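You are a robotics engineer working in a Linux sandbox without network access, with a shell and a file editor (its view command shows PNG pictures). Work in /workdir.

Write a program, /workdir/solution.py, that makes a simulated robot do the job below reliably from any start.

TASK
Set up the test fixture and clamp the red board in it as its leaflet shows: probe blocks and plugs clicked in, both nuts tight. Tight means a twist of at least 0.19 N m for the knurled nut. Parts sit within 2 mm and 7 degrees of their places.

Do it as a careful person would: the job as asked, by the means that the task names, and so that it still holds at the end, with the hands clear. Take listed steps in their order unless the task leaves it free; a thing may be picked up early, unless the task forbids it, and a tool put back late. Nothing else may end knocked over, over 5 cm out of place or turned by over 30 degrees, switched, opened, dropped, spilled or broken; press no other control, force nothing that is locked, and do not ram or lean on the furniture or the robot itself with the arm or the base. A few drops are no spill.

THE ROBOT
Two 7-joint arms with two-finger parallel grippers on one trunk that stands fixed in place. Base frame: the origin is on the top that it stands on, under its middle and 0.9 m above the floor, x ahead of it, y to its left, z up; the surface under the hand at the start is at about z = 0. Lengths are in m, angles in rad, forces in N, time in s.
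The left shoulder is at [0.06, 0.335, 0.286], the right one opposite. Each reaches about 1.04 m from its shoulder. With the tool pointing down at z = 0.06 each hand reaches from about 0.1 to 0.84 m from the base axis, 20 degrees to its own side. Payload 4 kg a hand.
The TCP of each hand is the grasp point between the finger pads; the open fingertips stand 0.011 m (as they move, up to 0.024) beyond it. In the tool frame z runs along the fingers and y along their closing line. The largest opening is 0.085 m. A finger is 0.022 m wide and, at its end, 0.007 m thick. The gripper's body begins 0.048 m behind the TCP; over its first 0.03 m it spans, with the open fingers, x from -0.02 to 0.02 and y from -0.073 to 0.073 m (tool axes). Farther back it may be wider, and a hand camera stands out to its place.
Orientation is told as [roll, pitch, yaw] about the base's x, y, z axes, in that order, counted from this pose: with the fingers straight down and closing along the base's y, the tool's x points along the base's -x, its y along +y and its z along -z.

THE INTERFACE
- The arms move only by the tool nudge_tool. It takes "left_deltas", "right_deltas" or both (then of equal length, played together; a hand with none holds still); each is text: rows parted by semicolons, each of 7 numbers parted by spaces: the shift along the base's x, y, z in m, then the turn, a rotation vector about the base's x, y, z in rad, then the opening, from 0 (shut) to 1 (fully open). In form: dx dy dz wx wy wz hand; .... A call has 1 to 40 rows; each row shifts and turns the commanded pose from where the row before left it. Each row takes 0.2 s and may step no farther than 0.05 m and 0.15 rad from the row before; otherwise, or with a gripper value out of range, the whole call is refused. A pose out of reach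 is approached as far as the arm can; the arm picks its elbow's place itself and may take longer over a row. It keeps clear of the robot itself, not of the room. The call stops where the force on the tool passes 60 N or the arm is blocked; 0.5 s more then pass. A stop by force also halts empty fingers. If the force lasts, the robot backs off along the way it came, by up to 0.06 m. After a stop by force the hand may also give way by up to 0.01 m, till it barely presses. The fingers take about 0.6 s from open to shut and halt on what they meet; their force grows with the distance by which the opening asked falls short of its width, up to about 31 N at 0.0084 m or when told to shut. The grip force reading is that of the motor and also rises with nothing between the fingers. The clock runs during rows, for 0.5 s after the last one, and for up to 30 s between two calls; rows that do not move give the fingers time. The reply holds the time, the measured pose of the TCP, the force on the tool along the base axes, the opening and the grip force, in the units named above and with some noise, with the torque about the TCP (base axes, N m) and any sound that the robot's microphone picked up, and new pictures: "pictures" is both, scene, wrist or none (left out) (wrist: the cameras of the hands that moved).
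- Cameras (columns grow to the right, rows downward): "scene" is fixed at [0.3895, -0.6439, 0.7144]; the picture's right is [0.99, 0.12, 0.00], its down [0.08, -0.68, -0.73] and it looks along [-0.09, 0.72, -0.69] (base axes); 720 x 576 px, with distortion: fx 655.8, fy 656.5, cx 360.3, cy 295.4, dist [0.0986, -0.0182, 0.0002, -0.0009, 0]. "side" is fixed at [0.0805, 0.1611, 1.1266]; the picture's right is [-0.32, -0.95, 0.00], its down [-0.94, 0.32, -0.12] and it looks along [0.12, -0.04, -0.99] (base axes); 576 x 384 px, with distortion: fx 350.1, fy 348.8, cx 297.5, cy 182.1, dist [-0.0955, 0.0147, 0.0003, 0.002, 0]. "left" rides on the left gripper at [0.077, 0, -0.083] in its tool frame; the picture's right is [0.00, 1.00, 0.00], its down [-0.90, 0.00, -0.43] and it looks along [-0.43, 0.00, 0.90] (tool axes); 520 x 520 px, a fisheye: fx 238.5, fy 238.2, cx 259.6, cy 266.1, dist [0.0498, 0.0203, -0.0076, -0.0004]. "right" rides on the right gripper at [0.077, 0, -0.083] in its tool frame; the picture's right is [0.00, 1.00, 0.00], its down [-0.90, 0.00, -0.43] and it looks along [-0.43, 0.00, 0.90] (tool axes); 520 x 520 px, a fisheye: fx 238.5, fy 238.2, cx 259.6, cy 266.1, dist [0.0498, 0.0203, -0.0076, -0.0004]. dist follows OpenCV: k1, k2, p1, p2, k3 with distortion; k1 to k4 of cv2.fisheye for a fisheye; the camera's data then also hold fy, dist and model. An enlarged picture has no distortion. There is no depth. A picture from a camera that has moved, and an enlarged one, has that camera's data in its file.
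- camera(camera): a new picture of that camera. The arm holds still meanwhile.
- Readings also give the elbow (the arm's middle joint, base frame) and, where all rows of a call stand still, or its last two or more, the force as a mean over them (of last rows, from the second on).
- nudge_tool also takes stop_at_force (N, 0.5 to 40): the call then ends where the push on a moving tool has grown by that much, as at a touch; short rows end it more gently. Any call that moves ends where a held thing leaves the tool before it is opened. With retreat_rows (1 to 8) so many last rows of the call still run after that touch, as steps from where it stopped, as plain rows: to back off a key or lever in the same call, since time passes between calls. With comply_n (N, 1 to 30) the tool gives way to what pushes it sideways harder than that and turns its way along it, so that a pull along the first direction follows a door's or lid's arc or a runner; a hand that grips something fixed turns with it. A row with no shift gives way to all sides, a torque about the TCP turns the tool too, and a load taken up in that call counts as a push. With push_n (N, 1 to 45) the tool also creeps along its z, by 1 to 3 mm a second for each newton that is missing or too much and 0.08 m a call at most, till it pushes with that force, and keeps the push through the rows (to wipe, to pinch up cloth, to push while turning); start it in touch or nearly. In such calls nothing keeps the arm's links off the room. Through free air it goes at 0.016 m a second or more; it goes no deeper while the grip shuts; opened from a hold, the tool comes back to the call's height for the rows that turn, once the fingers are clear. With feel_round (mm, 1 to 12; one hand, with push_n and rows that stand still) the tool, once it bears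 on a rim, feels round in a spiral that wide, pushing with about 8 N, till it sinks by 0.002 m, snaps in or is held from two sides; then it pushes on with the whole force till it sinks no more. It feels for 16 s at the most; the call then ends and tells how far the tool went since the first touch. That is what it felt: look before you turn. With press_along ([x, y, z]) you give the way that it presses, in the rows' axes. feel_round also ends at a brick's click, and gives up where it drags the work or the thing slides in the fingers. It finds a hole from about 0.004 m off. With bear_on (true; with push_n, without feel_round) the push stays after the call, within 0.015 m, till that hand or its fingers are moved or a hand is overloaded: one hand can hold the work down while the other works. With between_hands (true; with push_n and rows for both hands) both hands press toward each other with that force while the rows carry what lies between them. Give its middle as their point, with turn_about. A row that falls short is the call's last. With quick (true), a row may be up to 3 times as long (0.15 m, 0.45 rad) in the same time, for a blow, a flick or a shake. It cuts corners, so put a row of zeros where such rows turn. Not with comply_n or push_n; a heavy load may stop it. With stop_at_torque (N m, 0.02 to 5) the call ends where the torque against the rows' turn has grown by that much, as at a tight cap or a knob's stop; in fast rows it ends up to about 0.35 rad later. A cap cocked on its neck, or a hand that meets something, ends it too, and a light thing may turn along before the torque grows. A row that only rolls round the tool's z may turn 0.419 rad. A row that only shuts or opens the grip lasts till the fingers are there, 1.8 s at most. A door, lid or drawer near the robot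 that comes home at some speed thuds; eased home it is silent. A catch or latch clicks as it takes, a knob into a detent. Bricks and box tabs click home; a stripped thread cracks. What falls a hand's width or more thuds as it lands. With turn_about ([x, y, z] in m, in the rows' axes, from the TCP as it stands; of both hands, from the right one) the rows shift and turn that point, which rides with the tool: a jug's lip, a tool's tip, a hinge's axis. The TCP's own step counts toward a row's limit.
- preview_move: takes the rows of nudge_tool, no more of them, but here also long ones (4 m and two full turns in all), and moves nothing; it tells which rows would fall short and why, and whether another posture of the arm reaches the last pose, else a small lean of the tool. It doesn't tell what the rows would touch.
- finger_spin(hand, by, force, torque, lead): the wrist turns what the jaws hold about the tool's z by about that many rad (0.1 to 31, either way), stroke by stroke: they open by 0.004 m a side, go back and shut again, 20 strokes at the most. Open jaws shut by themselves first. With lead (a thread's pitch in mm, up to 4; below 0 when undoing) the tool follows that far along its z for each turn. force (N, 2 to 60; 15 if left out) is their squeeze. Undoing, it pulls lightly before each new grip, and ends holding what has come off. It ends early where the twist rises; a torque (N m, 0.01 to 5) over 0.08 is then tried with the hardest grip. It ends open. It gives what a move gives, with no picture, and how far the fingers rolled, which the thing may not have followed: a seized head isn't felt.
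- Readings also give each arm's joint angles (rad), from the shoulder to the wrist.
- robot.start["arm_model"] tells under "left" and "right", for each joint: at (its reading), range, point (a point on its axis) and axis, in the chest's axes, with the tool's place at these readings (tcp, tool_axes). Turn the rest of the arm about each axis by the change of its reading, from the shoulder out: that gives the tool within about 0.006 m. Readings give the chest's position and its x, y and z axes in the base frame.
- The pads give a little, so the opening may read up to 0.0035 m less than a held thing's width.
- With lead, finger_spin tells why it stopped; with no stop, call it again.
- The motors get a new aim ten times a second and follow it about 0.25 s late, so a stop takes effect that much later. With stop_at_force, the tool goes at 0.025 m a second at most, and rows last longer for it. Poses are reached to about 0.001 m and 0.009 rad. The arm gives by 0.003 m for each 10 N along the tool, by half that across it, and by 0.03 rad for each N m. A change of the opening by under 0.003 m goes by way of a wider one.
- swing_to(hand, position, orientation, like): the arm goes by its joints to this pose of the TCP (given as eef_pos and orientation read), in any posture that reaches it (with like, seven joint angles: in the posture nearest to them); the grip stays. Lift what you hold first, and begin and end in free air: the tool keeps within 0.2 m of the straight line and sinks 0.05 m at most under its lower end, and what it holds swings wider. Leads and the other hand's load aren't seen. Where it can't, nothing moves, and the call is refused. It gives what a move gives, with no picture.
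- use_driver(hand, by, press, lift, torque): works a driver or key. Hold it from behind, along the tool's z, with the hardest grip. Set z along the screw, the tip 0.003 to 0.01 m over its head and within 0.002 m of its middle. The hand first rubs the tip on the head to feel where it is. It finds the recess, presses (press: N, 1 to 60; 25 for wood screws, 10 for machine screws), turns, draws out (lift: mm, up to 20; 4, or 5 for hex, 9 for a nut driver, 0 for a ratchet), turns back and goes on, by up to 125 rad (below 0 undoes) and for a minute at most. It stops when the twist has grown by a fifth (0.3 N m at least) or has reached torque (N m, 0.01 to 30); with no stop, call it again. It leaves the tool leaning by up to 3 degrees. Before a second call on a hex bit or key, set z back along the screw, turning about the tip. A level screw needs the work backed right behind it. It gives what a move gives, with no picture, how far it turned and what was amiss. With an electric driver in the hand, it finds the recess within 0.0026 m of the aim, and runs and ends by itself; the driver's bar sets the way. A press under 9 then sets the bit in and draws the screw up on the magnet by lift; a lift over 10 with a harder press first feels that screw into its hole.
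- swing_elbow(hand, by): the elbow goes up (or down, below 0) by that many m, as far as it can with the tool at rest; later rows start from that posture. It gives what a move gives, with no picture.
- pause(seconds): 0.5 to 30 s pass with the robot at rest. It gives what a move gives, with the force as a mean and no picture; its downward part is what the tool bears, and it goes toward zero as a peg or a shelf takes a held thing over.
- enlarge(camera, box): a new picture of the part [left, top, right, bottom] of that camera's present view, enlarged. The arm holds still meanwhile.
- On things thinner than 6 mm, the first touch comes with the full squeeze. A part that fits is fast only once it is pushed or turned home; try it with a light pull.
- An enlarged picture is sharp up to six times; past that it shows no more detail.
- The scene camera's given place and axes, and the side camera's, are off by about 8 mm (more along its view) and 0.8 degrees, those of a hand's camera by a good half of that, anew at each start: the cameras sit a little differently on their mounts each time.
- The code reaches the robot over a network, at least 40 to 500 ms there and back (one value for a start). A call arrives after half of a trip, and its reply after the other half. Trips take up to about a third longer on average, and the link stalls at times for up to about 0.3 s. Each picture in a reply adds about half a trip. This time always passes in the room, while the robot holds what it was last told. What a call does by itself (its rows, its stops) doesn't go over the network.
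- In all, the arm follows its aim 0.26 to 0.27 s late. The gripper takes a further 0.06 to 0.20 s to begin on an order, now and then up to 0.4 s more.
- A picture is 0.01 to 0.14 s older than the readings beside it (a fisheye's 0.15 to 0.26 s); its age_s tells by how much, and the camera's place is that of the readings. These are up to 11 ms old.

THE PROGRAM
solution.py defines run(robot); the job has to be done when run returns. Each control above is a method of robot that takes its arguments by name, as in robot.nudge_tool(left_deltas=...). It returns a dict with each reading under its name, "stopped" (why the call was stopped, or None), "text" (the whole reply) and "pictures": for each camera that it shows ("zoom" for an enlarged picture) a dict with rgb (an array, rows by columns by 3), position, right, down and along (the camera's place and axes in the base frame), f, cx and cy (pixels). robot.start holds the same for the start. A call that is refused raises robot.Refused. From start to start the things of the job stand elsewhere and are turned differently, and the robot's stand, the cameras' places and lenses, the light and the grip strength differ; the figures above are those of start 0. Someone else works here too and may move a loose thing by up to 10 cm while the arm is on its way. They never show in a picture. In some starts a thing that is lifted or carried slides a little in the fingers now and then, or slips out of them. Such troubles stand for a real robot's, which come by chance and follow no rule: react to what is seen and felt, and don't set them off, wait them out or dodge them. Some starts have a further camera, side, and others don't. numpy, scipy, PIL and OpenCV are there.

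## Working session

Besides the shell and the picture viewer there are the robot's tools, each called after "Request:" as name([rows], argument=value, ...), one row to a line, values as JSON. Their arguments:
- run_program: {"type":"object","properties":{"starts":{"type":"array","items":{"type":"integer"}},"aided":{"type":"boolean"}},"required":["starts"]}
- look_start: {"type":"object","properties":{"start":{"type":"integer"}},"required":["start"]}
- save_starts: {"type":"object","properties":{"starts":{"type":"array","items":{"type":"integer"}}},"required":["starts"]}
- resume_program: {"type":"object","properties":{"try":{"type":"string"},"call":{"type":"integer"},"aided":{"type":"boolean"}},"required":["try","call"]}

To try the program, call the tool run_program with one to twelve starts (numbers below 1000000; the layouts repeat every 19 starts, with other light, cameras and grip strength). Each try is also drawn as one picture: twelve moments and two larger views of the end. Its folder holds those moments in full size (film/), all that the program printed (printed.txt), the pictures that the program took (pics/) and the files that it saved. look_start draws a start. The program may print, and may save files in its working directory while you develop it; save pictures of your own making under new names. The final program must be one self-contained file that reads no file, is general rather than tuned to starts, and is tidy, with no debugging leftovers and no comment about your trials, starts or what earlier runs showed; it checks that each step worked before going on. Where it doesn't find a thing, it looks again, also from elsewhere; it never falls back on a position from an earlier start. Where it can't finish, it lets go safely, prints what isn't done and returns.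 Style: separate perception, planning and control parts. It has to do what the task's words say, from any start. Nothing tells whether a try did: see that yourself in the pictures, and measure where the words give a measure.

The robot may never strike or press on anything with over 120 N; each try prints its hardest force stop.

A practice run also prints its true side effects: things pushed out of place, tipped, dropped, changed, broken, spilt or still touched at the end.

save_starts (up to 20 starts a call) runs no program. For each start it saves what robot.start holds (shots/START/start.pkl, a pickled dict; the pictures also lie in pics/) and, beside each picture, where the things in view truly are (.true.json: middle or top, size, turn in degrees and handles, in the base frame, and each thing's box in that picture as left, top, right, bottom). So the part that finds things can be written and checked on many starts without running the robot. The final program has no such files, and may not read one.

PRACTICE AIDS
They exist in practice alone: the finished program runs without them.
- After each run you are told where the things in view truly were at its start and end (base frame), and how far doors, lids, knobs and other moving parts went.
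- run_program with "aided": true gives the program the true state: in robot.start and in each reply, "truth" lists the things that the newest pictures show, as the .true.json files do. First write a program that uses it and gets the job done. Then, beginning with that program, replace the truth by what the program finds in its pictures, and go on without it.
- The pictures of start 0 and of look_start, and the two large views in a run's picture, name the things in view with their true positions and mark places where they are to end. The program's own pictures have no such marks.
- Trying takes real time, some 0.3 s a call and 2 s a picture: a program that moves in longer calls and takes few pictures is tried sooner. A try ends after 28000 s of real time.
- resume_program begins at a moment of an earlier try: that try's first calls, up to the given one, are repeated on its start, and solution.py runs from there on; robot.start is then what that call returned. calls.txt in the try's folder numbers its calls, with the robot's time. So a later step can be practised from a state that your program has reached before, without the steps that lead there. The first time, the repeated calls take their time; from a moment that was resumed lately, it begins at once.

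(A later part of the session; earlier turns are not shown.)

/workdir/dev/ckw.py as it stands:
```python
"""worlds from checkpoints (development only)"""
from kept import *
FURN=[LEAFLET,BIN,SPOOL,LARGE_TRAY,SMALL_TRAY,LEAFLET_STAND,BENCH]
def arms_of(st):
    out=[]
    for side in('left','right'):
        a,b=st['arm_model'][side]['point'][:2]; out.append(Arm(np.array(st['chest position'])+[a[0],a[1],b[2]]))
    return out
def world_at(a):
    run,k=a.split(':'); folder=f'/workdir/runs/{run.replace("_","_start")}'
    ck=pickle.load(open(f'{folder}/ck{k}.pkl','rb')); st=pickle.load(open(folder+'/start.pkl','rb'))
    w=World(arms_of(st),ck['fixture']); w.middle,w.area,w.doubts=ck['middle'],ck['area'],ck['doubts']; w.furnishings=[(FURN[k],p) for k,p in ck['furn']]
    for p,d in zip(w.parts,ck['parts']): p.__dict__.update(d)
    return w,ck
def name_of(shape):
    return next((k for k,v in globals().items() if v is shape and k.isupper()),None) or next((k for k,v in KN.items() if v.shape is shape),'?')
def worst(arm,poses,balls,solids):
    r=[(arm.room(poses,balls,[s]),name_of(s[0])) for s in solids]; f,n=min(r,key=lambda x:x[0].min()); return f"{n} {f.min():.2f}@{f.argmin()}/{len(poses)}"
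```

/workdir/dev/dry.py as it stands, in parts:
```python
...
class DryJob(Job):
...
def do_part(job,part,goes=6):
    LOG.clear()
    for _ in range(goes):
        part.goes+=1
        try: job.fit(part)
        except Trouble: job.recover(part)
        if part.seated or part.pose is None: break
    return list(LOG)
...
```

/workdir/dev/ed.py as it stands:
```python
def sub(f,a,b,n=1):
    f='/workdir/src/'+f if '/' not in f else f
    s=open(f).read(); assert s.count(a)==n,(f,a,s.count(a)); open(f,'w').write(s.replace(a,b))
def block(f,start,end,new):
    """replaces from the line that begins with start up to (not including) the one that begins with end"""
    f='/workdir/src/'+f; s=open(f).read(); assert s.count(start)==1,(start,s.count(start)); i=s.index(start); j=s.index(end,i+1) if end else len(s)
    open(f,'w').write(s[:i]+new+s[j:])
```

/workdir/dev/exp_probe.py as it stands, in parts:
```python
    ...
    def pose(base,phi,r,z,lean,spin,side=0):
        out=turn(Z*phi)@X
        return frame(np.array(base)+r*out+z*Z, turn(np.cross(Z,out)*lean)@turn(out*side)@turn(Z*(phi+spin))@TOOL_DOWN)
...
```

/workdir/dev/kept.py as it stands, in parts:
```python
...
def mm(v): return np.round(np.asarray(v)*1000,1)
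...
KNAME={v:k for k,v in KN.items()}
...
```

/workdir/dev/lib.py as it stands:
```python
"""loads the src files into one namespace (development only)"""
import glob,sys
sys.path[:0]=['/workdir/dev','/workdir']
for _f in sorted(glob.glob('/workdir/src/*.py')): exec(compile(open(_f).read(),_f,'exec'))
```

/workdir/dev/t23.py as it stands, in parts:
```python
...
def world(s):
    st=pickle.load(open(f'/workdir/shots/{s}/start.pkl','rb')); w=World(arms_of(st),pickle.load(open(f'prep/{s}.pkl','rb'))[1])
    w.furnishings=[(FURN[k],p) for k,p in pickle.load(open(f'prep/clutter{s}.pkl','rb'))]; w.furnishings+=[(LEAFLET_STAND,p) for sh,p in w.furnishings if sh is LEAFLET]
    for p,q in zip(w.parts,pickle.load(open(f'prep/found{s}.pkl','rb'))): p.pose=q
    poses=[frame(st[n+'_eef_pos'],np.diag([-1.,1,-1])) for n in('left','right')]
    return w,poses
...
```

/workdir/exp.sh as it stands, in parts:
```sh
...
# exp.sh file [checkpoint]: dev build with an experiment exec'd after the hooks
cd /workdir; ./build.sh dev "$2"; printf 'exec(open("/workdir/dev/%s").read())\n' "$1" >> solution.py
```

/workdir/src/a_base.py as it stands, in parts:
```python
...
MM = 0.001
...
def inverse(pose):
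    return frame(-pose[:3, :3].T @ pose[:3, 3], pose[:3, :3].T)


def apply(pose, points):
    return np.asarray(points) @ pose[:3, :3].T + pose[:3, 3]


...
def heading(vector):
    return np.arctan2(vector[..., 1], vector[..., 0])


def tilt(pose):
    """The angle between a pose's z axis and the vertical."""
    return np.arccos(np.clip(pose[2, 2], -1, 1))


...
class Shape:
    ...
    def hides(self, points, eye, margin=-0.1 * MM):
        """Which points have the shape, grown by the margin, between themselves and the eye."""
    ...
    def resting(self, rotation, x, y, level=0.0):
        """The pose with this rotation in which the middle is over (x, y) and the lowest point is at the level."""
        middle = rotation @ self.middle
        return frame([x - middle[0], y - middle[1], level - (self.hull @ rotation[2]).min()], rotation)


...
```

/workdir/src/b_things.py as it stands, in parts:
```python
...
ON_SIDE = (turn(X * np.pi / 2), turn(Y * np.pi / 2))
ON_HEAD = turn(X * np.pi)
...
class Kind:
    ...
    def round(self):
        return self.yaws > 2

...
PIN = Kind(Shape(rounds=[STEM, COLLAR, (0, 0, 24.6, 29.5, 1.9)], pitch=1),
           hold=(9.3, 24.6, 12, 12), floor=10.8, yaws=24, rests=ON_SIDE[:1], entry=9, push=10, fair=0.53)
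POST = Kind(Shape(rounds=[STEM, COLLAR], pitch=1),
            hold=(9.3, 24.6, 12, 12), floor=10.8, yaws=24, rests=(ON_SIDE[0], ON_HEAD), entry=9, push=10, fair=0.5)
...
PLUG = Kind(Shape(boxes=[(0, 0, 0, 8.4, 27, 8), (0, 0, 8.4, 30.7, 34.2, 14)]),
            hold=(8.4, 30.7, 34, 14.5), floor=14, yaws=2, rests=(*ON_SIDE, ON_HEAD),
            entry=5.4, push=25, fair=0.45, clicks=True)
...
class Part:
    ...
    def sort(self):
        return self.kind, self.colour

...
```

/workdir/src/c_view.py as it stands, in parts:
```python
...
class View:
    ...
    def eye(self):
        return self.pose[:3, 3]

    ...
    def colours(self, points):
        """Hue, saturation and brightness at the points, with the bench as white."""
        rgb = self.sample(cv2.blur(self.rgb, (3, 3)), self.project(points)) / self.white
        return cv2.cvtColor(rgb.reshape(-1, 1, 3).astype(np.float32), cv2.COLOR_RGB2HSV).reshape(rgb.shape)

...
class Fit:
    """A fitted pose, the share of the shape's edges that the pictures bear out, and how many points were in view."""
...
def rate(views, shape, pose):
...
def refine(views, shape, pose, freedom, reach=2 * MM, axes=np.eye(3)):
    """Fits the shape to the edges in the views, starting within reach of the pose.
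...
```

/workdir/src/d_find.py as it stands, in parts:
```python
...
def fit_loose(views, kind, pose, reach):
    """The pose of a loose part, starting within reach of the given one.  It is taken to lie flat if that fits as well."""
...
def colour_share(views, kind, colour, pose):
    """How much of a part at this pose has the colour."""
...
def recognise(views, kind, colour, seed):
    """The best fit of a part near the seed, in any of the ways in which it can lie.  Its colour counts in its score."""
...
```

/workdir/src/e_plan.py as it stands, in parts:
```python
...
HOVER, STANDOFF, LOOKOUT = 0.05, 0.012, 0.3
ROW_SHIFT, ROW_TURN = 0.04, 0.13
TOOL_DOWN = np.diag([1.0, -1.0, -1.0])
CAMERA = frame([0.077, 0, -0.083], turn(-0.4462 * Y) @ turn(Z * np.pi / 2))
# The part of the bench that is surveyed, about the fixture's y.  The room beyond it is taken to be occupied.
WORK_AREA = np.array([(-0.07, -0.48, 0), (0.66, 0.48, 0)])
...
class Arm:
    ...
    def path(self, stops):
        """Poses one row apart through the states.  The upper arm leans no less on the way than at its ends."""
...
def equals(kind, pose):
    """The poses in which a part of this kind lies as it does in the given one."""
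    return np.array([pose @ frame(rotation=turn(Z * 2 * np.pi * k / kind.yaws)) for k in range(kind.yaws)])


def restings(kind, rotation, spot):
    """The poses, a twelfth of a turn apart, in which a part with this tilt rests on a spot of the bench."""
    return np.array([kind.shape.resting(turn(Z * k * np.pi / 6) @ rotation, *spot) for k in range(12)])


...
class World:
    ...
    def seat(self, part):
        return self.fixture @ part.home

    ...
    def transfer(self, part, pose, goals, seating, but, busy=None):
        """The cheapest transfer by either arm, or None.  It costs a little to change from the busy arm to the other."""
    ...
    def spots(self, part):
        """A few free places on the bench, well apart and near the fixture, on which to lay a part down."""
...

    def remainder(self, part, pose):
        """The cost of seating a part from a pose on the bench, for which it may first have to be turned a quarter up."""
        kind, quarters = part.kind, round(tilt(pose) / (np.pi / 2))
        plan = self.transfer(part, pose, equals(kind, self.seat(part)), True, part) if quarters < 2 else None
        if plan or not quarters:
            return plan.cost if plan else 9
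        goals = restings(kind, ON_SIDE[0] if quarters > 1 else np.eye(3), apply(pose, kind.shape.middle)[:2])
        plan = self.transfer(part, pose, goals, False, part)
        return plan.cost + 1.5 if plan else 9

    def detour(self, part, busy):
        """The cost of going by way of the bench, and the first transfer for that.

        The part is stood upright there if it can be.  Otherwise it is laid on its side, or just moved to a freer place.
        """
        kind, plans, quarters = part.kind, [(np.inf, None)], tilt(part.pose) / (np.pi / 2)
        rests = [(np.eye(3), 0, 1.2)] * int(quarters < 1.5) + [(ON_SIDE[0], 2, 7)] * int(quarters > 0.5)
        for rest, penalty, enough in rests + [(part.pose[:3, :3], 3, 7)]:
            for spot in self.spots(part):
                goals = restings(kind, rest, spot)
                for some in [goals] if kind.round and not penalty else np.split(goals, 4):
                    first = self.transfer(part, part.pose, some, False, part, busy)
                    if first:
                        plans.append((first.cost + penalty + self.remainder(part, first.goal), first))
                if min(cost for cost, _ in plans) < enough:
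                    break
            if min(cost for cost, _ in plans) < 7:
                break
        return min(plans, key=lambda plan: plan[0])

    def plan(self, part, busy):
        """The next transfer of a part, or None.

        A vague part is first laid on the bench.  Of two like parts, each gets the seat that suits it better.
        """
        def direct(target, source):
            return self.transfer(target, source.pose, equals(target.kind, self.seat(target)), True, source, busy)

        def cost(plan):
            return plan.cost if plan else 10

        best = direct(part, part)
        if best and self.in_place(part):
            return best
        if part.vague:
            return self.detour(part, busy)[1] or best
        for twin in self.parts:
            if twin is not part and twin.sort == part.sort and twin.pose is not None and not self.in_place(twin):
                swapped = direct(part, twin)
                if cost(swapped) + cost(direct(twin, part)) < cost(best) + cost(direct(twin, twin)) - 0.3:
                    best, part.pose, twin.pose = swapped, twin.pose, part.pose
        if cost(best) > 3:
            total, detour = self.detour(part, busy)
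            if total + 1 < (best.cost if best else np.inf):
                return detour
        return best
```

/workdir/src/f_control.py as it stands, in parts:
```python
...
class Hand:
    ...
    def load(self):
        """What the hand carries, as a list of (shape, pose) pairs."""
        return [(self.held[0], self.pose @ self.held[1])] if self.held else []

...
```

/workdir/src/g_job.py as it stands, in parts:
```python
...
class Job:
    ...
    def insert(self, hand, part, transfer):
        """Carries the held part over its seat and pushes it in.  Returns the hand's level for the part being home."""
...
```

```bash
cd /workdir/dev && cat > /tmp/e5.py <<'E'
import sys; sys.path.insert(0,'/workdir/dev')
from ed import *
block('e_plan.py','    def remainder(self','    def plan(self','''    def remainder(self, part, pose):
        """The cost of seating a part from a pose on the bench, for which it may first have to be turned up."""
        kind, quarters = part.kind, round(tilt(pose) / (np.pi / 2))
        plan = self.transfer(part, pose, equals(kind, self.seat(part)), True, part) if quarters < 2 else None
        if plan or not quarters:
            return plan.cost if plan else NO_WAY
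        goals = restings(kind, ON_SIDE[0] if quarters > 1 else np.eye(3), apply(pose, kind.shape.middle)[:2])
        plan = self.transfer(part, pose, goals, False, part)
        return plan.cost + 1.5 + QUARTER_TURN * (quarters - 1) if plan else NO_WAY

    def detour(self, part, busy):
        """The cost of going by way of the bench, and the first transfer for that.

        The part is stood upright there if it can be.  Otherwise it is laid on its side, or just moved to a freer place.
        """
        kind, quarters, least, best = part.kind, tilt(part.pose) / (np.pi / 2), np.inf, None
        rests = [np.eye(3)] * int(quarters < 1.5) + [ON_SIDE[0]] * int(quarters > 1.1) + [part.pose[:3, :3]]
        for rest in rests:
            for spot, first_yaw in itertools.product(self.spots(part), range(0, -(-12 // kind.yaws), 3)):
                goals = restings(kind, rest, spot)
                first = self.transfer(part, part.pose, goals if kind.round else goals[first_yaw::][:3], False, part, busy)
                if first and first.cost < least:
                    least, best = min((least, best), (first.cost + self.remainder(part, first.goal), first), key=lambda p: p[0])
                if least < max(1.2, QUARTER_TURN * quarters):
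                    break
            if least < NO_WAY:
                break
        return least, best

''')
sub('e_plan.py','''ROW_SHIFT, ROW_TURN = 0.04, 0.13
''','''ROW_SHIFT, ROW_TURN = 0.04, 0.13
# Costs of plans, in which a handy grip with ample room costs next to nothing.
QUARTER_TURN, NO_WAY = 3.7, 14
''')
E
python3 /tmp/e5.py; cat > t24.py <<'E'
from t23 import *
import cProfile,pstats
w,poses=world(1); job=DryJob(w,poses); p=w.parts[0]; p.pose=p.kind.shape.resting(ON_HEAD,0.42,0.338)
pr=cProfile.Profile(); pr.enable(); print(*do_part(job,p,5),p.seated); pr.disable(); pstats.Stats(pr).sort_stats('cumtime').print_stats(14)
E
OMP_NUM_THREADS=1 python3 t24.py | cut -c1-150 | grep -v "^$"
```

```text
L>5.2/27/63 L>2.5/45/45 L0.3/0/0 True
         3297188 function calls (3297180 primitive calls) in 7.357 seconds
   Ordered by: cumulative time
   List reduced from 274 to 14 due to restriction <14>
   ncalls  tottime  percall  cumtime  percall filename:lineno(function)
        1    0.000    0.000    7.358    7.358 /workdir/dev/dry.py:36(do_part)
        3    0.000    0.000    7.358    2.453 /workdir/src/g_job.py:316(fit)
        3    0.000    0.000    5.028    1.676 /workdir/dev/dry.py:33(_p)
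        3    0.000    0.000    5.027    1.676 /workdir/src/e_plan.py:516(plan)
       23    0.003    0.000    4.993    0.217 /workdir/src/e_plan.py:459(transfer)
        2    0.001    0.000    4.734    2.367 /workdir/src/e_plan.py:497(detour)
      734    0.039    0.000    3.246    0.004 /workdir/src/e_plan.py:119(room)
       84    0.042    0.001    3.109    0.037 /workdir/src/e_plan.py:324(plan_transfer)
      734    0.644    0.001    2.921    0.004 /workdir/src/e_plan.py:67(room)
      795    0.016    0.000    2.767    0.003 /workdir/src/e_plan.py:316(stop_cost)
      800    0.034    0.000    2.430    0.003 /workdir/src/e_plan.py:126(cost)
        9    0.000    0.000    2.063    0.229 /workdir/src/g_job.py:25(travel)
       11    0.000    0.000    1.935    0.176 /workdir/dev/dry.py:60(_r)
       11    0.009    0.001    1.935    0.176 /workdir/src/e_plan.py:184(route)
```

```bash
cd /workdir/dev && cat > /tmp/e6.py <<'E'
import sys; sys.path.insert(0,'/workdir/dev')
from ed import *
block('e_plan.py','        kind, quarters, least, best = part.kind','    def plan(self','''        kind, quarters, plans = part.kind, tilt(part.pose) / (np.pi / 2), [(np.inf, None)]
        for rest in [np.eye(3)] * int(quarters < 1.5) + [ON_SIDE[0]] * int(quarters > 0.5) + [part.pose[:3, :3]]:
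            sectors = 1 if kind.round and rest[2, 2] > 0.9 else 4
            for goals in (some for spot in self.spots(part) for some in np.split(restings(kind, rest, spot), sectors)):
                first = self.transfer(part, part.pose, goals, False, part, busy)
                if first and first.cost < plans[0][0]:
                    plans.append((first.cost + self.remainder(part, first.goal), first))
                    plans.sort(key=lambda plan: plan[0])
                if plans[0][0] < max(1.2, QUARTER_TURN * quarters):
                    break
            if plans[0][0] < NO_WAY:
                break
        return plans[0]

''')
E
python3 /tmp/e6.py; (OMP_NUM_THREADS=1 python3 t23.py 1 > /tmp/dry1.txt 2>&1 &) ; sleep 1; cat t3.py
```

```text
from svy import *
import sys,lib
from multiprocessing import Pool
cv2.setNumThreads(1)
def one(s):
    d=prepared(s); t=time.time(); w=world_of(s,d,False)
    job=Job.__new__(Job); job.world=w; box=[]; note=w.note; w.note=lambda r:(box.extend(r),note(r))
    job.find_parts([(None,x[1],x[2]) for x in d['shots']],*w.area)
    used=[(x.belief,*x.sort,x.pose) for x in box if any(p.pose is x.pose for p in w.parts)]; rest=[x for x in box if not any(p.pose is x.pose for p in w.parts)]
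    print(judge(s,used),'| spare',[(KNAME[x.sort[0]],round(float(x.belief),2)) for x in rest][:3],round(time.time()-t),flush=True)
    pickle.dump([p.pose for p in w.parts],open(f'dev/prep/found{s}.pkl','wb'))
with Pool(2) as P: P.map(one,list(map(int,sys.argv[1:])),1)
```

```bash
cd /workdir/dev && python3 show.py 021_start48 'NOTE|TROUBLE|PLAN|confirm' | tail -42 | cut -c1-190; python3 show.py 021_start54 'NOTE|TROUBLE|DROP|confirm' | sed -n '45,110p' | cut -c1-170
```

```text
[719 906s] TROUBLE there is no clear route for the left hand
[747 931s] NOTE n 0 lost ['red board']
[747 931s] TROUBLE it was not found
[794 970s] NOTE n 0 lost ['red board']
[794 970s] TROUBLE it was not found
[825 994s] TROUBLE there is no clear route for the left hand
[831 998s] NOTE n 0 lost ['red board']
[831 998s] TROUBLE it was not found
[869 1032s] TROUBLE there is no clear route for the left hand
[869 1032s] NOTE n 0 lost ['red board']
[869 1032s] TROUBLE it was not found
[917 1068s] NOTE n 0 lost ['red board']
[917 1068s] TROUBLE it was not found
[945 1090s] TROUBLE there is no clear route for the left hand
[945 1090s] NOTE n 0 lost ['red board']
[945 1090s] TROUBLE it was not found
[984 1121s] NOTE n 0 lost ['red board']
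[984 1121s] TROUBLE it was not found
[1001 1140s] TROUBLE there is no clear route for the left hand
[1009 1145s] NOTE n 0 lost ['red board']
[1009 1145s] TROUBLE it was not found
[1010 1156s] TROUBLE there is no clear route for the left hand
[1032 1172s] NOTE n 0 lost ['red board']
[1032 1172s] TROUBLE it was not found
[1052 1193s] NOTE red-board:0.4 n 1 lost []
[1052 1193s] PLAN red board L seat 2.39 lean 27 27 w 20.5 short 0 real 2573
[1053 1201s] TROUBLE there is no clear route for the left hand
[1053 1201s] PLAN red board L STAGE 1.62 lean 27 27 w 26.4 short 0 real 2601
[1053 1201s] TROUBLE there is no clear route for the left hand
[1053 1201s] PLAN red board L seat 3.39 lean 27 27 w 20.5 short 0 real 2627
[1053 1201s] TROUBLE there is no clear route for the left hand
[1053 1201s] PLAN red board R seat 3.62 lean 27 27 w 20.5 short 0 real 2654
[1060 1243s] confirm v054 0.0 [-1.8 -0.3 0.5] [-0.4 -0.2 0.2] at [159.2 192.7 20.2] tilt 0 true[0.8 -0.7 -0.2] t0
[1060 1243s] TROUBLE it is not where it was
[1071 1256s] TROUBLE there is no clear route for the left hand
[1077 1262s] NOTE n 0 lost ['red board']
[1077 1262s] TROUBLE it was not found
[1091 1280s] NOTE n 0 lost ['red board']
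[1091 1280s] TROUBLE it was not found
[1105 1297s] NOTE n 0 lost ['red board']
[1105 1297s] TROUBLE it was not found
[1105 1297s] TROUBLE red board: it was not found
[538 1032s] confirm v063 0.87 [0.4 0.1 0] [0.3 -0.1 -0.3] at [252.1 215.2 37.8] tilt 0 true[-0.1 -1.2 2.2] t0
[552 1054s] confirm v068 0.89 [0.4 0.2 -0.1] [0.3 -0.3 -0.1] at [292.1 168.9 37.7] tilt 0 true[-0.1 -0.9 2.3] t0
[566 1076s] confirm v073 0.86 [0.3 -0.4 -0.5] [-0.1 -0.1 -0.3] at [290. 216.4 37.3] tilt 0 true[0 -0.4 2.7] t0
[581 1099s] confirm v078 0.62 [-0.4 0.2 -2.4] [0.3 0.5 0] at [237.5 246.2 41.8] tilt 0 true[0.5 -1.2 1.2] t0
[596 1127s] confirm v081 0.77 [0.3 0.1 0] [0 0 -0.] at [297.4 336.5 12.3] tilt 0 true[-0.4 -1.5 -0.3] t0
[599 1134s] DROP back support post 8 11 [242.3 135.1 158.2]
[601 1139s] TROUBLE the right hand was stopped on its way
[622 1166s] NOTE steel-pin:0.31 n 1 lost ['back support post']
[622 1166s] TROUBLE it was not found
[661 1210s] NOTE n 0 lost ['back support post']
[661 1210s] TROUBLE it was not found
[719 1284s] NOTE white-post:0.46 white-post:0.34 white-post:0.29 white-post:0.27 n 4 lost []
[723 1317s] confirm v082 0.0 [-3.6 -4.5 -3.4] [1.4 -0.2 2.1] at [218.2 -251.4 51.1] tilt 84 true?
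[723 1317s] TROUBLE it is not where it was
[771 1374s] NOTE steel-pin:0.38 n 1 lost ['back support post']
[771 1374s] TROUBLE it was not found
[814 1427s] NOTE white-post:0.38 white-post:0.32 white-post:0.29 n 3 lost []
[819 1463s] confirm v083 0.66 [0.1 0.4 0] [0 0 -0.] at [400.8 345.9 12.3] tilt 0 true[0.2 -0.9 -0.3] t0
[835 1490s] confirm v088 0.31 [-4.4 13.1 -20.4] [-0.7 -128.9 -124.8] at [218.2 -245.4 48.7] tilt 4 true?
[835 1490s] TROUBLE it is not where it was
[848 1520s] NOTE n 0 lost ['front support post']
[848 1520s] TROUBLE it was not found
[872 1552s] NOTE white-post:0.27 n 1 lost []
[874 1570s] TROUBLE there is no clear route for the left hand
[878 1584s] confirm v089 0.38 [-14.9 -33.9 -6.9] [-179.4 10.9 0.6] at [239.3 -251.7 86.1] tilt 83 true?
[883 1614s] confirm v090 0.22 [-8.8 -2.8 -1.3] [-0.7 0.3 -1.9] at [230.9 -254.5 84.6] tilt 84 true?
[883 1614s] TROUBLE it is not where it was
[892 1635s] NOTE n 0 lost ['front support post']
[892 1635s] TROUBLE it was not found
[914 1661s] NOTE steel-pin:0.32 n 1 lost ['front support post']
[914 1661s] TROUBLE it was not found
[960 1709s] NOTE steel-pin:0.39 white-post:0.29 n 2 lost []
[966 1739s] confirm v091 0.37 [1.6 0.7 6.4] [0.3 -1.9 8.1] at [141.2 232.1 12.] tilt 92 true?
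[970 1765s] confirm v092 0.46 [1.5 0.7 -6.4] [-0.5 1.8 -1.2] at [142.6 233.1 5.9] tilt 90 true?
[975 1793s] confirm v093 0.37 [1.5 2.3 0] [0.1 0 3.] at [144.3 234.7 5.9] tilt 90 true?
[977 1804s] TROUBLE the fingers met something
[983 1832s] confirm v094 0.41 [-2.8 1.7 0] [0.6 0.2 0.3] at [141.6 236.3 5.9] tilt 90 true?
[985 1844s] TROUBLE the fingers met something
[990 1889s] confirm v095 0.53 [1.9 -2.8 13.] [0.3 -0.9 -2.5] at [143.3 234.1 18.8] tilt 91 true?
[994 1924s] confirm v096 0.51 [-0.3 1.2 -13.] [-0.3 0.9 0.9] at [143. 235. 5.9] tilt 90 true?
[998 1950s] confirm v097 0.51 [0.1 0.2 0] [0 0 0.8] at [143.2 235.1 5.9] tilt 90 true?
[1000 1955s] TROUBLE the fingers met something
[1006 1997s] confirm v098 0.43 [0 0.2 0] [0 0 -0.8] at [143.1 235.5 5.9] tilt 90 true?
[1008 2011s] TROUBLE the fingers met something
[1013 2052s] confirm v099 0.52 [-1.1 2.6 2.3] [-1.2 3.9 4.4] at [142.3 237.1 9.1] tilt 86 true?
[1015 2063s] TROUBLE the fingers met something
[1020 2108s] confirm v100 0.54 [1.3 -1.7 -2.3] [1.2 -3.9 -4.4] at [143.3 236.4 5.9] tilt 90 true?
[1022 2112s] TROUBLE the fingers met something
[1027 2151s] confirm v101 0.42 [-0.2 0.3 0] [-0.1 0 -0.2] at [143. 236.7 5.9] tilt 90 true?
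[1029 2160s] TROUBLE the fingers met something
[1035 2203s] confirm v102 0.39 [-2.2 2.3 0] [0.3 0.1 2.7] at [141. 238.5 5.9] tilt 90 true?
[1037 2211s] TROUBLE the fingers met something
[1044 2250s] confirm v103 0.51 [-0.1 0.2 2.2] [-1.3 3.8 2.3] at [141.1 238.3 9.] tilt 86 true?
[1046 2259s] TROUBLE the fingers met something
[1051 2303s] confirm v104 0.51 [-19.6 -27.5 -2.2] [-2.2 -3.9 -94.] at [129.1 227.1 5.9] tilt 90 true?
[1056 2323s] confirm v105 0.45 [19.7 28.5 0] [1. -0.5 95.2] at [141.3 239. 5.9] tilt 90 true?
[1056 2323s] TROUBLE front support post: the fingers met something
```

```bash
cd /workdir/dev && OMP_NUM_THREADS=1 python3 kept.py 021_48:54 021_54:82 021_54:92 021_54:100 021_54:89
```

```text
(no output)
```

View /workdir/dev/a.png

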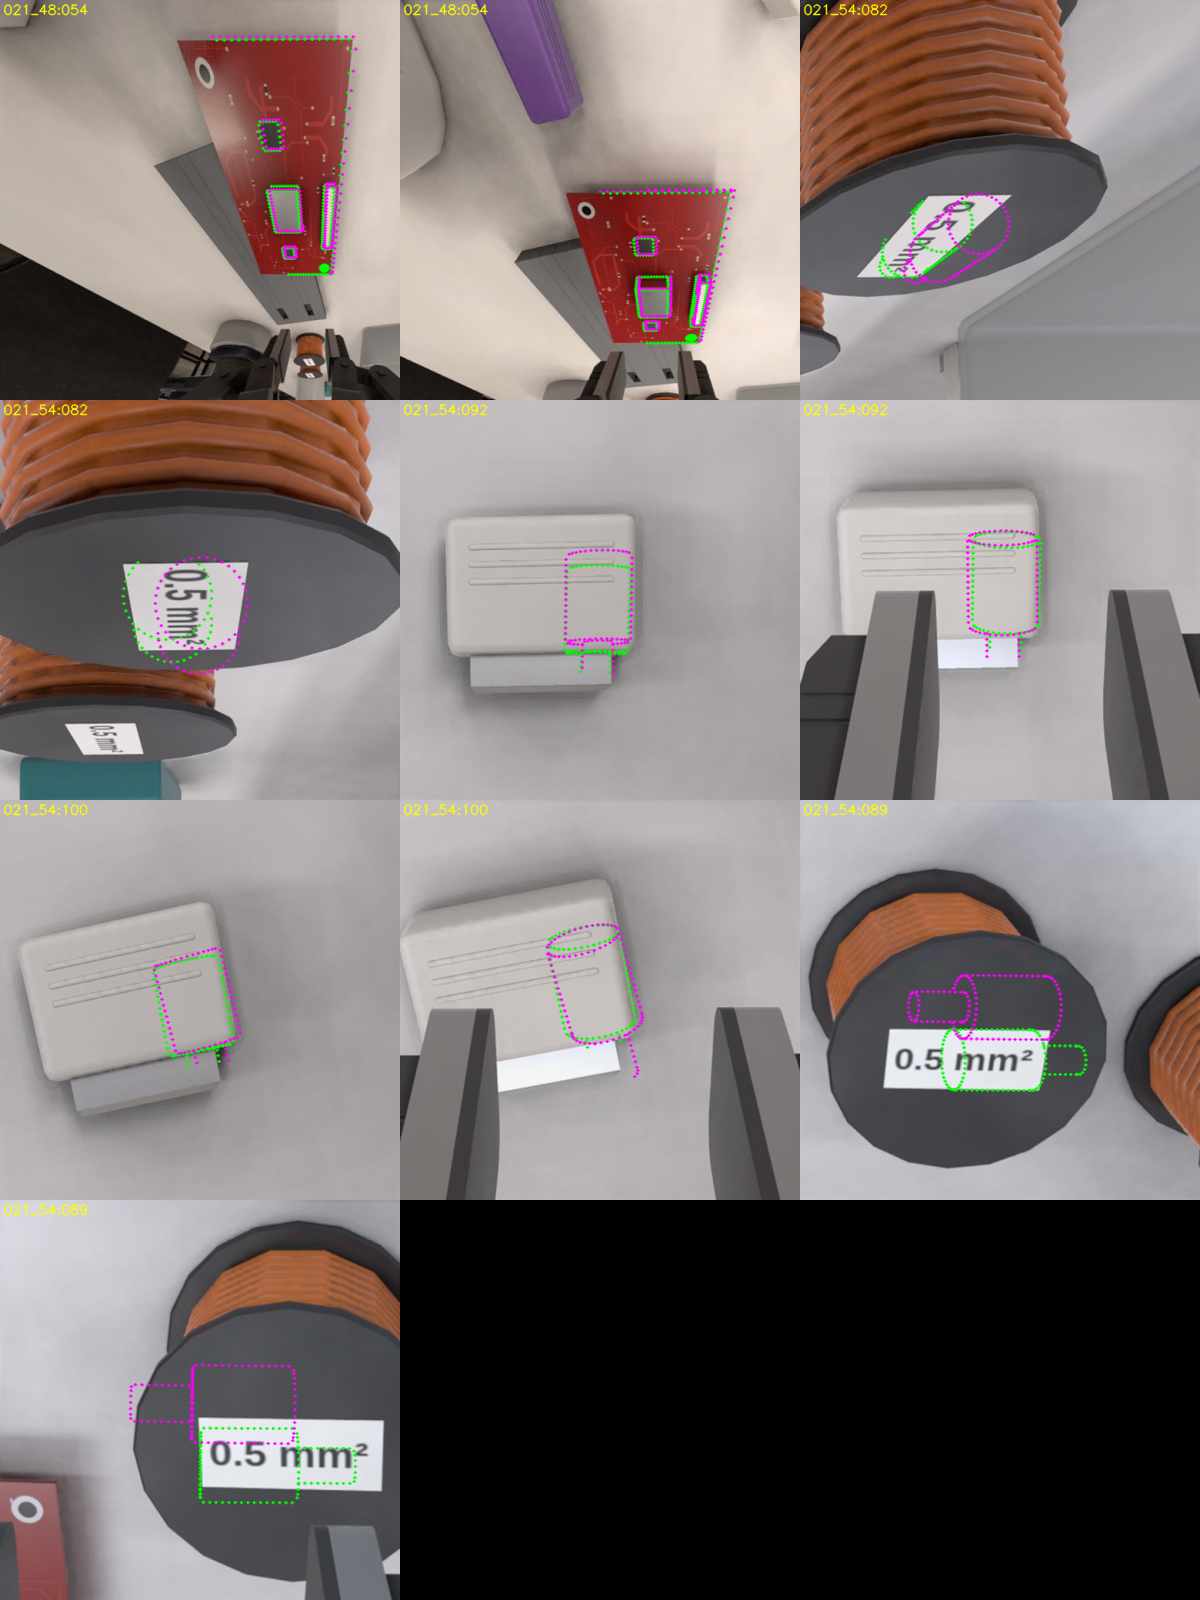

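```bash
cd /workdir/dev && cat > t25.py <<'E'
from ckw import *
d=load('021_48:54'); k=d['kind']; v=d['views'][-1]
pts=apply(d['fit'],k.shape.points)
for s,p in v.cover:
    h=s.hides(apply(inverse(p),pts),apply(inverse(p),v.eye),0.5*MM)
    if h.any(): print(mm(s.boxes),mm(s.rounds),mm(p[:3,3]),round(np.degrees(tilt(p))),h.mean())
print(rate(d['views'],k.shape,d['fit']),colour_share(d['views'][-1:],k,'red',d['fit']),refine(d['views'][-1:],k.shape,d['fit'],np.array([0.001,0.001,0,0,0,0]),2.5*MM).score)
print(v.colours(apply(d['fit'],np.array([[x,y,0] for x in(-.047,0,.047) for y in (-.025,0,.025)]))),v.white)
w,ck=world_at('021_48:1053')
for p in w.parts: print(p.name,None if p.pose is None else mm(p.pose[:3,3]),p.seated)
for s,p in w.furnishings: print(name_of(s),mm(p[:3,3]),round(np.degrees(heading(p[:3,0]))))
E
OMP_NUM_THREADS=1 python3 t25.py; cat /tmp/dry1.txt | cut -c1-200
```

```text
[[  0.   0.   0.  13.  88. 199.]] [] [146.  159.3   1.2] 1 0.2662835249042146
Fit(pose=array([[ 0.2 , -0.98,  0.  ,  0.16],
       [ 0.98,  0.2 ,  0.  ,  0.19],
       [-0.  ,  0.  ,  1.  ,  0.01],
       [ 0.  ,  0.  ,  0.  ,  1.  ]]), score=np.float64(0.6547495050051664), count=574) 0.0 0.5922943429689342
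[[  0.68   0.81   0.58]
 [  0.17   0.61   0.44]
 [  1.65   0.83   0.58]
 [  0.14   0.78   0.37]
 [274.86   0.04   0.51]
 [  1.16   0.85   0.49]
 [  0.03   0.67   0.54]
 [  0.02   0.81   0.48]
 [  0.54   0.86   0.38]] [158. 145. 134.]
red probe block [365.4 477.6  29. ] True
yellow probe block [364.7 431.2  28.2] True
blue probe block [324.7 478.3  27.8] True
orange probe block [327.2 428.9  27.6] True
front locating pin [314.3 510.6  26.9] True
back locating pin [378.  398.   28.1] True
back support post [379.3 509.1  26.4] True
front support post [314.  396.7  28.2] True
red board [161.  193.   12.6] False
left stop sleeve [466.3 647.8   0. ] False
right stop sleeve [ 12.9 564.6   0. ] False
pressure plate [323.9 193.5   0. ] False
left knurled nut [195.3 757.5   0. ] False
right knurled nut [403.4 602.5   0. ] False
purple plug [149.2 306.1   0. ] False
white plug [233.7 311.6   0. ] False
LEAFLET [452.4 312.8   3.3] -84
BIN [ 312.  -125.    -0.3] 1
SPOOL [122.  -50.8  -0.8] 0
LARGE_TRAY [254.8 665.5  -1.3] 0
SMALL_TRAY [146.  159.3   1.2] -13
LEAFLET_STAND [452.4 312.8   3.3] -84
```

```bash
cd /workdir/dev && cat > t26.py <<'E'
"""rival statistics on kept views"""
from kept import *
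import sys,time
from multiprocessing import Pool
R={PIN:[(POST,'white'),(PLUG,'white')],POST:[(PIN,'steel'),(PLUG,'white')]}
def margin(f,o):
    bar=max(f.score,o.score)/2; return (o.count*(o.score-bar)-f.count*(f.score-bar))/max(f.count,o.count,1)
def one(f):
    d=load(f); kind=d['kind']
    if kind not in R: return
    T=d['truth']; t='?'
    if T:
        T=T['things'] if isinstance(T,dict) else T; m=apply(d['fit'],kind.shape.middle); t=min(T,key=lambda t:np.linalg.norm(t['centre']-m))
        t=t['name'].split()[-1] if np.linalg.norm(t['centre']-m)<0.014 else 'none'
    views=d['views']; a=max(fit_loose(views,kind,d['fit'],0),fit_loose(views,kind,d['fit'],8*MM),key=lambda x:x.score)
    if a.score<0.36: return
    t0=time.time(); O=[recognise(views,*r,apply(a.pose,kind.core)) for r in R[kind]]
    return f"{d['tag']} {KNAME[kind]} true {t} t{np.degrees(tilt(a.pose)):.0f} {a.score:.2f} "+' '.join(f"{KNAME[r[0]]} {o.score:.2f} {margin(a,o):+.2f}" for r,o in zip(R[kind],O))+f' {time.time()-t0:.0f}s',KNAME[kind],t,[margin(a,o) for o in O]
fs=sorted(sum((glob.glob(f'/workdir/runs/{r}_*/v*_confirm.pkl') for r in sys.argv[1:]),[]))
res=[r for r in map(one,fs) if r]
for line,k,t,m in res:
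    if t not in(k,'?') or max(m)>-0.01: print(line)
for k in('pin','post'): print(k,np.percentile([m for _,kk,t,m in res if kk==k and t in(k,'?')],[0,10,50,90,100],axis=0).T)
E
OMP_NUM_THREADS=1 python3 t26.py 017 020 021;  cat /tmp/dry1.txt | cut -c1-200
```

```text
021_54:091 post true none t91 0.41 pin 0.00 -0.21 plug 0.56 +0.20 2s
021_54:092 post true none t90 0.47 pin 0.19 -0.24 plug 0.60 +0.12 1s
021_54:093 post true none t90 0.37 pin 0.00 -0.19 plug 0.55 +0.22 2s
021_54:094 post true none t90 0.47 pin 0.22 -0.20 plug 0.40 +0.03 2s
021_54:095 post true none t91 0.52 pin 0.19 -0.28 plug 0.55 +0.02 1s
021_54:096 post true none t90 0.51 pin 0.21 -0.25 plug 0.68 +0.15 1s
021_54:097 post true none t90 0.51 pin 0.27 -0.21 plug 0.62 +0.11 1s
021_54:098 post true none t90 0.43 pin 0.18 -0.19 plug 0.60 +0.18 1s
021_54:099 post true none t86 0.53 pin 0.20 -0.32 plug 0.48 +0.03 2s
021_54:100 post true none t90 0.54 pin 0.25 -0.25 plug 0.66 +0.11 1s
021_54:101 post true none t90 0.40 pin 0.19 -0.15 plug 0.54 +0.14 1s
021_54:102 post true none t90 0.38 pin 0.06 -0.22 plug 0.63 +0.26 2s
021_54:103 post true none t86 0.53 pin 0.19 -0.33 plug 0.55 +0.08 2s
021_54:104 post true none t90 0.50 pin 0.00 -0.25 plug 0.67 +0.18 3s
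021_54:105 post true none t90 0.44 pin 0.14 -0.27 plug 0.42 +0.07 3s
pin [[-0.41 -0.38 -0.3  -0.15 -0.09]
 [-0.6  -0.47 -0.38 -0.28 -0.24]]
post [[-0.37 -0.35 -0.32 -0.2  -0.04]
 [-0.51 -0.46 -0.37 -0.32 -0.19]]
0/1 rows 1480 88s
2/1 rows 985 31s
1/1 rows 2120 238s
  plug[146 262]t90 R>0.9/9/9 L>3.1/45/45 STRAIN left 1.03@2/20 [ 1.17  0.72  0.28  1.99 -2.74] R0.4/0/0
4/1 rows 990 79s
```

```bash
cd /workdir/dev && cat > t27.py <<'E'
"""pin against post on kept views"""
from kept import *
import sys,time
C={PIN:'steel',POST:'white'}
def margin(f,o):
    bar=max(f.score,o.score)/2; return (o.count*(o.score-bar)-f.count*(f.score-bar))/max(f.count,o.count,1)
def one(f):
    d=load(f); kind=d['kind']
    if kind not in C or 'start54' in f and int(d['tag'][-3:])>83: return
    views=d['views']; other=PIN if kind is POST else POST
    a,b=(max(fit_loose(views,k,d['fit'],0),fit_loose(views,k,d['fit'],8*MM),key=lambda x:x.score) for k in(kind,other))
    if a.score<0.4: return
    ca,cb=colour_share(views,kind,C[kind],a.pose),colour_share(views,other,C[other],b.pose)
    ta,tb=(Fit(x.pose,x.score*(0.5+0.5*min(1,c/0.6)),x.count) for x,c in((a,ca),(b,cb)))
    return KNAME[kind],d['tag'],round(np.degrees(tilt(a.pose))),margin(a,b),margin(ta,tb),ca,cb
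fs=sorted(sum((glob.glob(f'/workdir/runs/{r}_*/v*_confirm.pkl') for r in sys.argv[1:]),[]))
res=[r for r in map(one,fs) if r]
for k in('pin','post'): print(k,np.percentile([r[3:] for r in res if r[0]==k],[0,10,50,90,100],axis=0).T)
for r in res:
    if r[4]>-0.04: print(*r[:3],np.round(r[3:],2))
E
OMP_NUM_THREADS=1 python3 t27.py 016 017 020 021
```

```text
pin [[-0.17 -0.12 -0.08 -0.04 -0.01]
 [-0.41 -0.38 -0.27 -0.08  0.13]
 [ 0.09  0.27  0.65  0.97  0.98]
 [ 0.    0.    0.07  0.35  0.51]]
post [[-0.12 -0.1  -0.07 -0.04 -0.  ]
 [-0.41 -0.37 -0.32  0.02  0.21]
 [ 0.    0.35  0.93  0.98  0.98]
 [ 0.    0.    0.    0.4   0.98]]
pin 016_0:021 0 [-0.04  0.13  0.18  0.51]
post 016_9:031 90 [-0.03  0.21  0.    0.98]
post 016_9:034 0 [-0.12  0.02  0.36  0.6 ]
post 017_20:031 0 [-0.06  0.07  0.35  0.6 ]
post 020_46:035 9 [-0.1   0.06  0.18  0.4 ]
pin 021_21:039 0 [-0.07 -0.01  0.2   0.29]
post 021_21:048 90 [-0.04  0.09  0.27  0.58]
pin 021_54:041 90 [-0.03  0.01  0.33  0.4 ]
pin 021_54:042 90 [-0.1   0.04  0.27  0.51]
```

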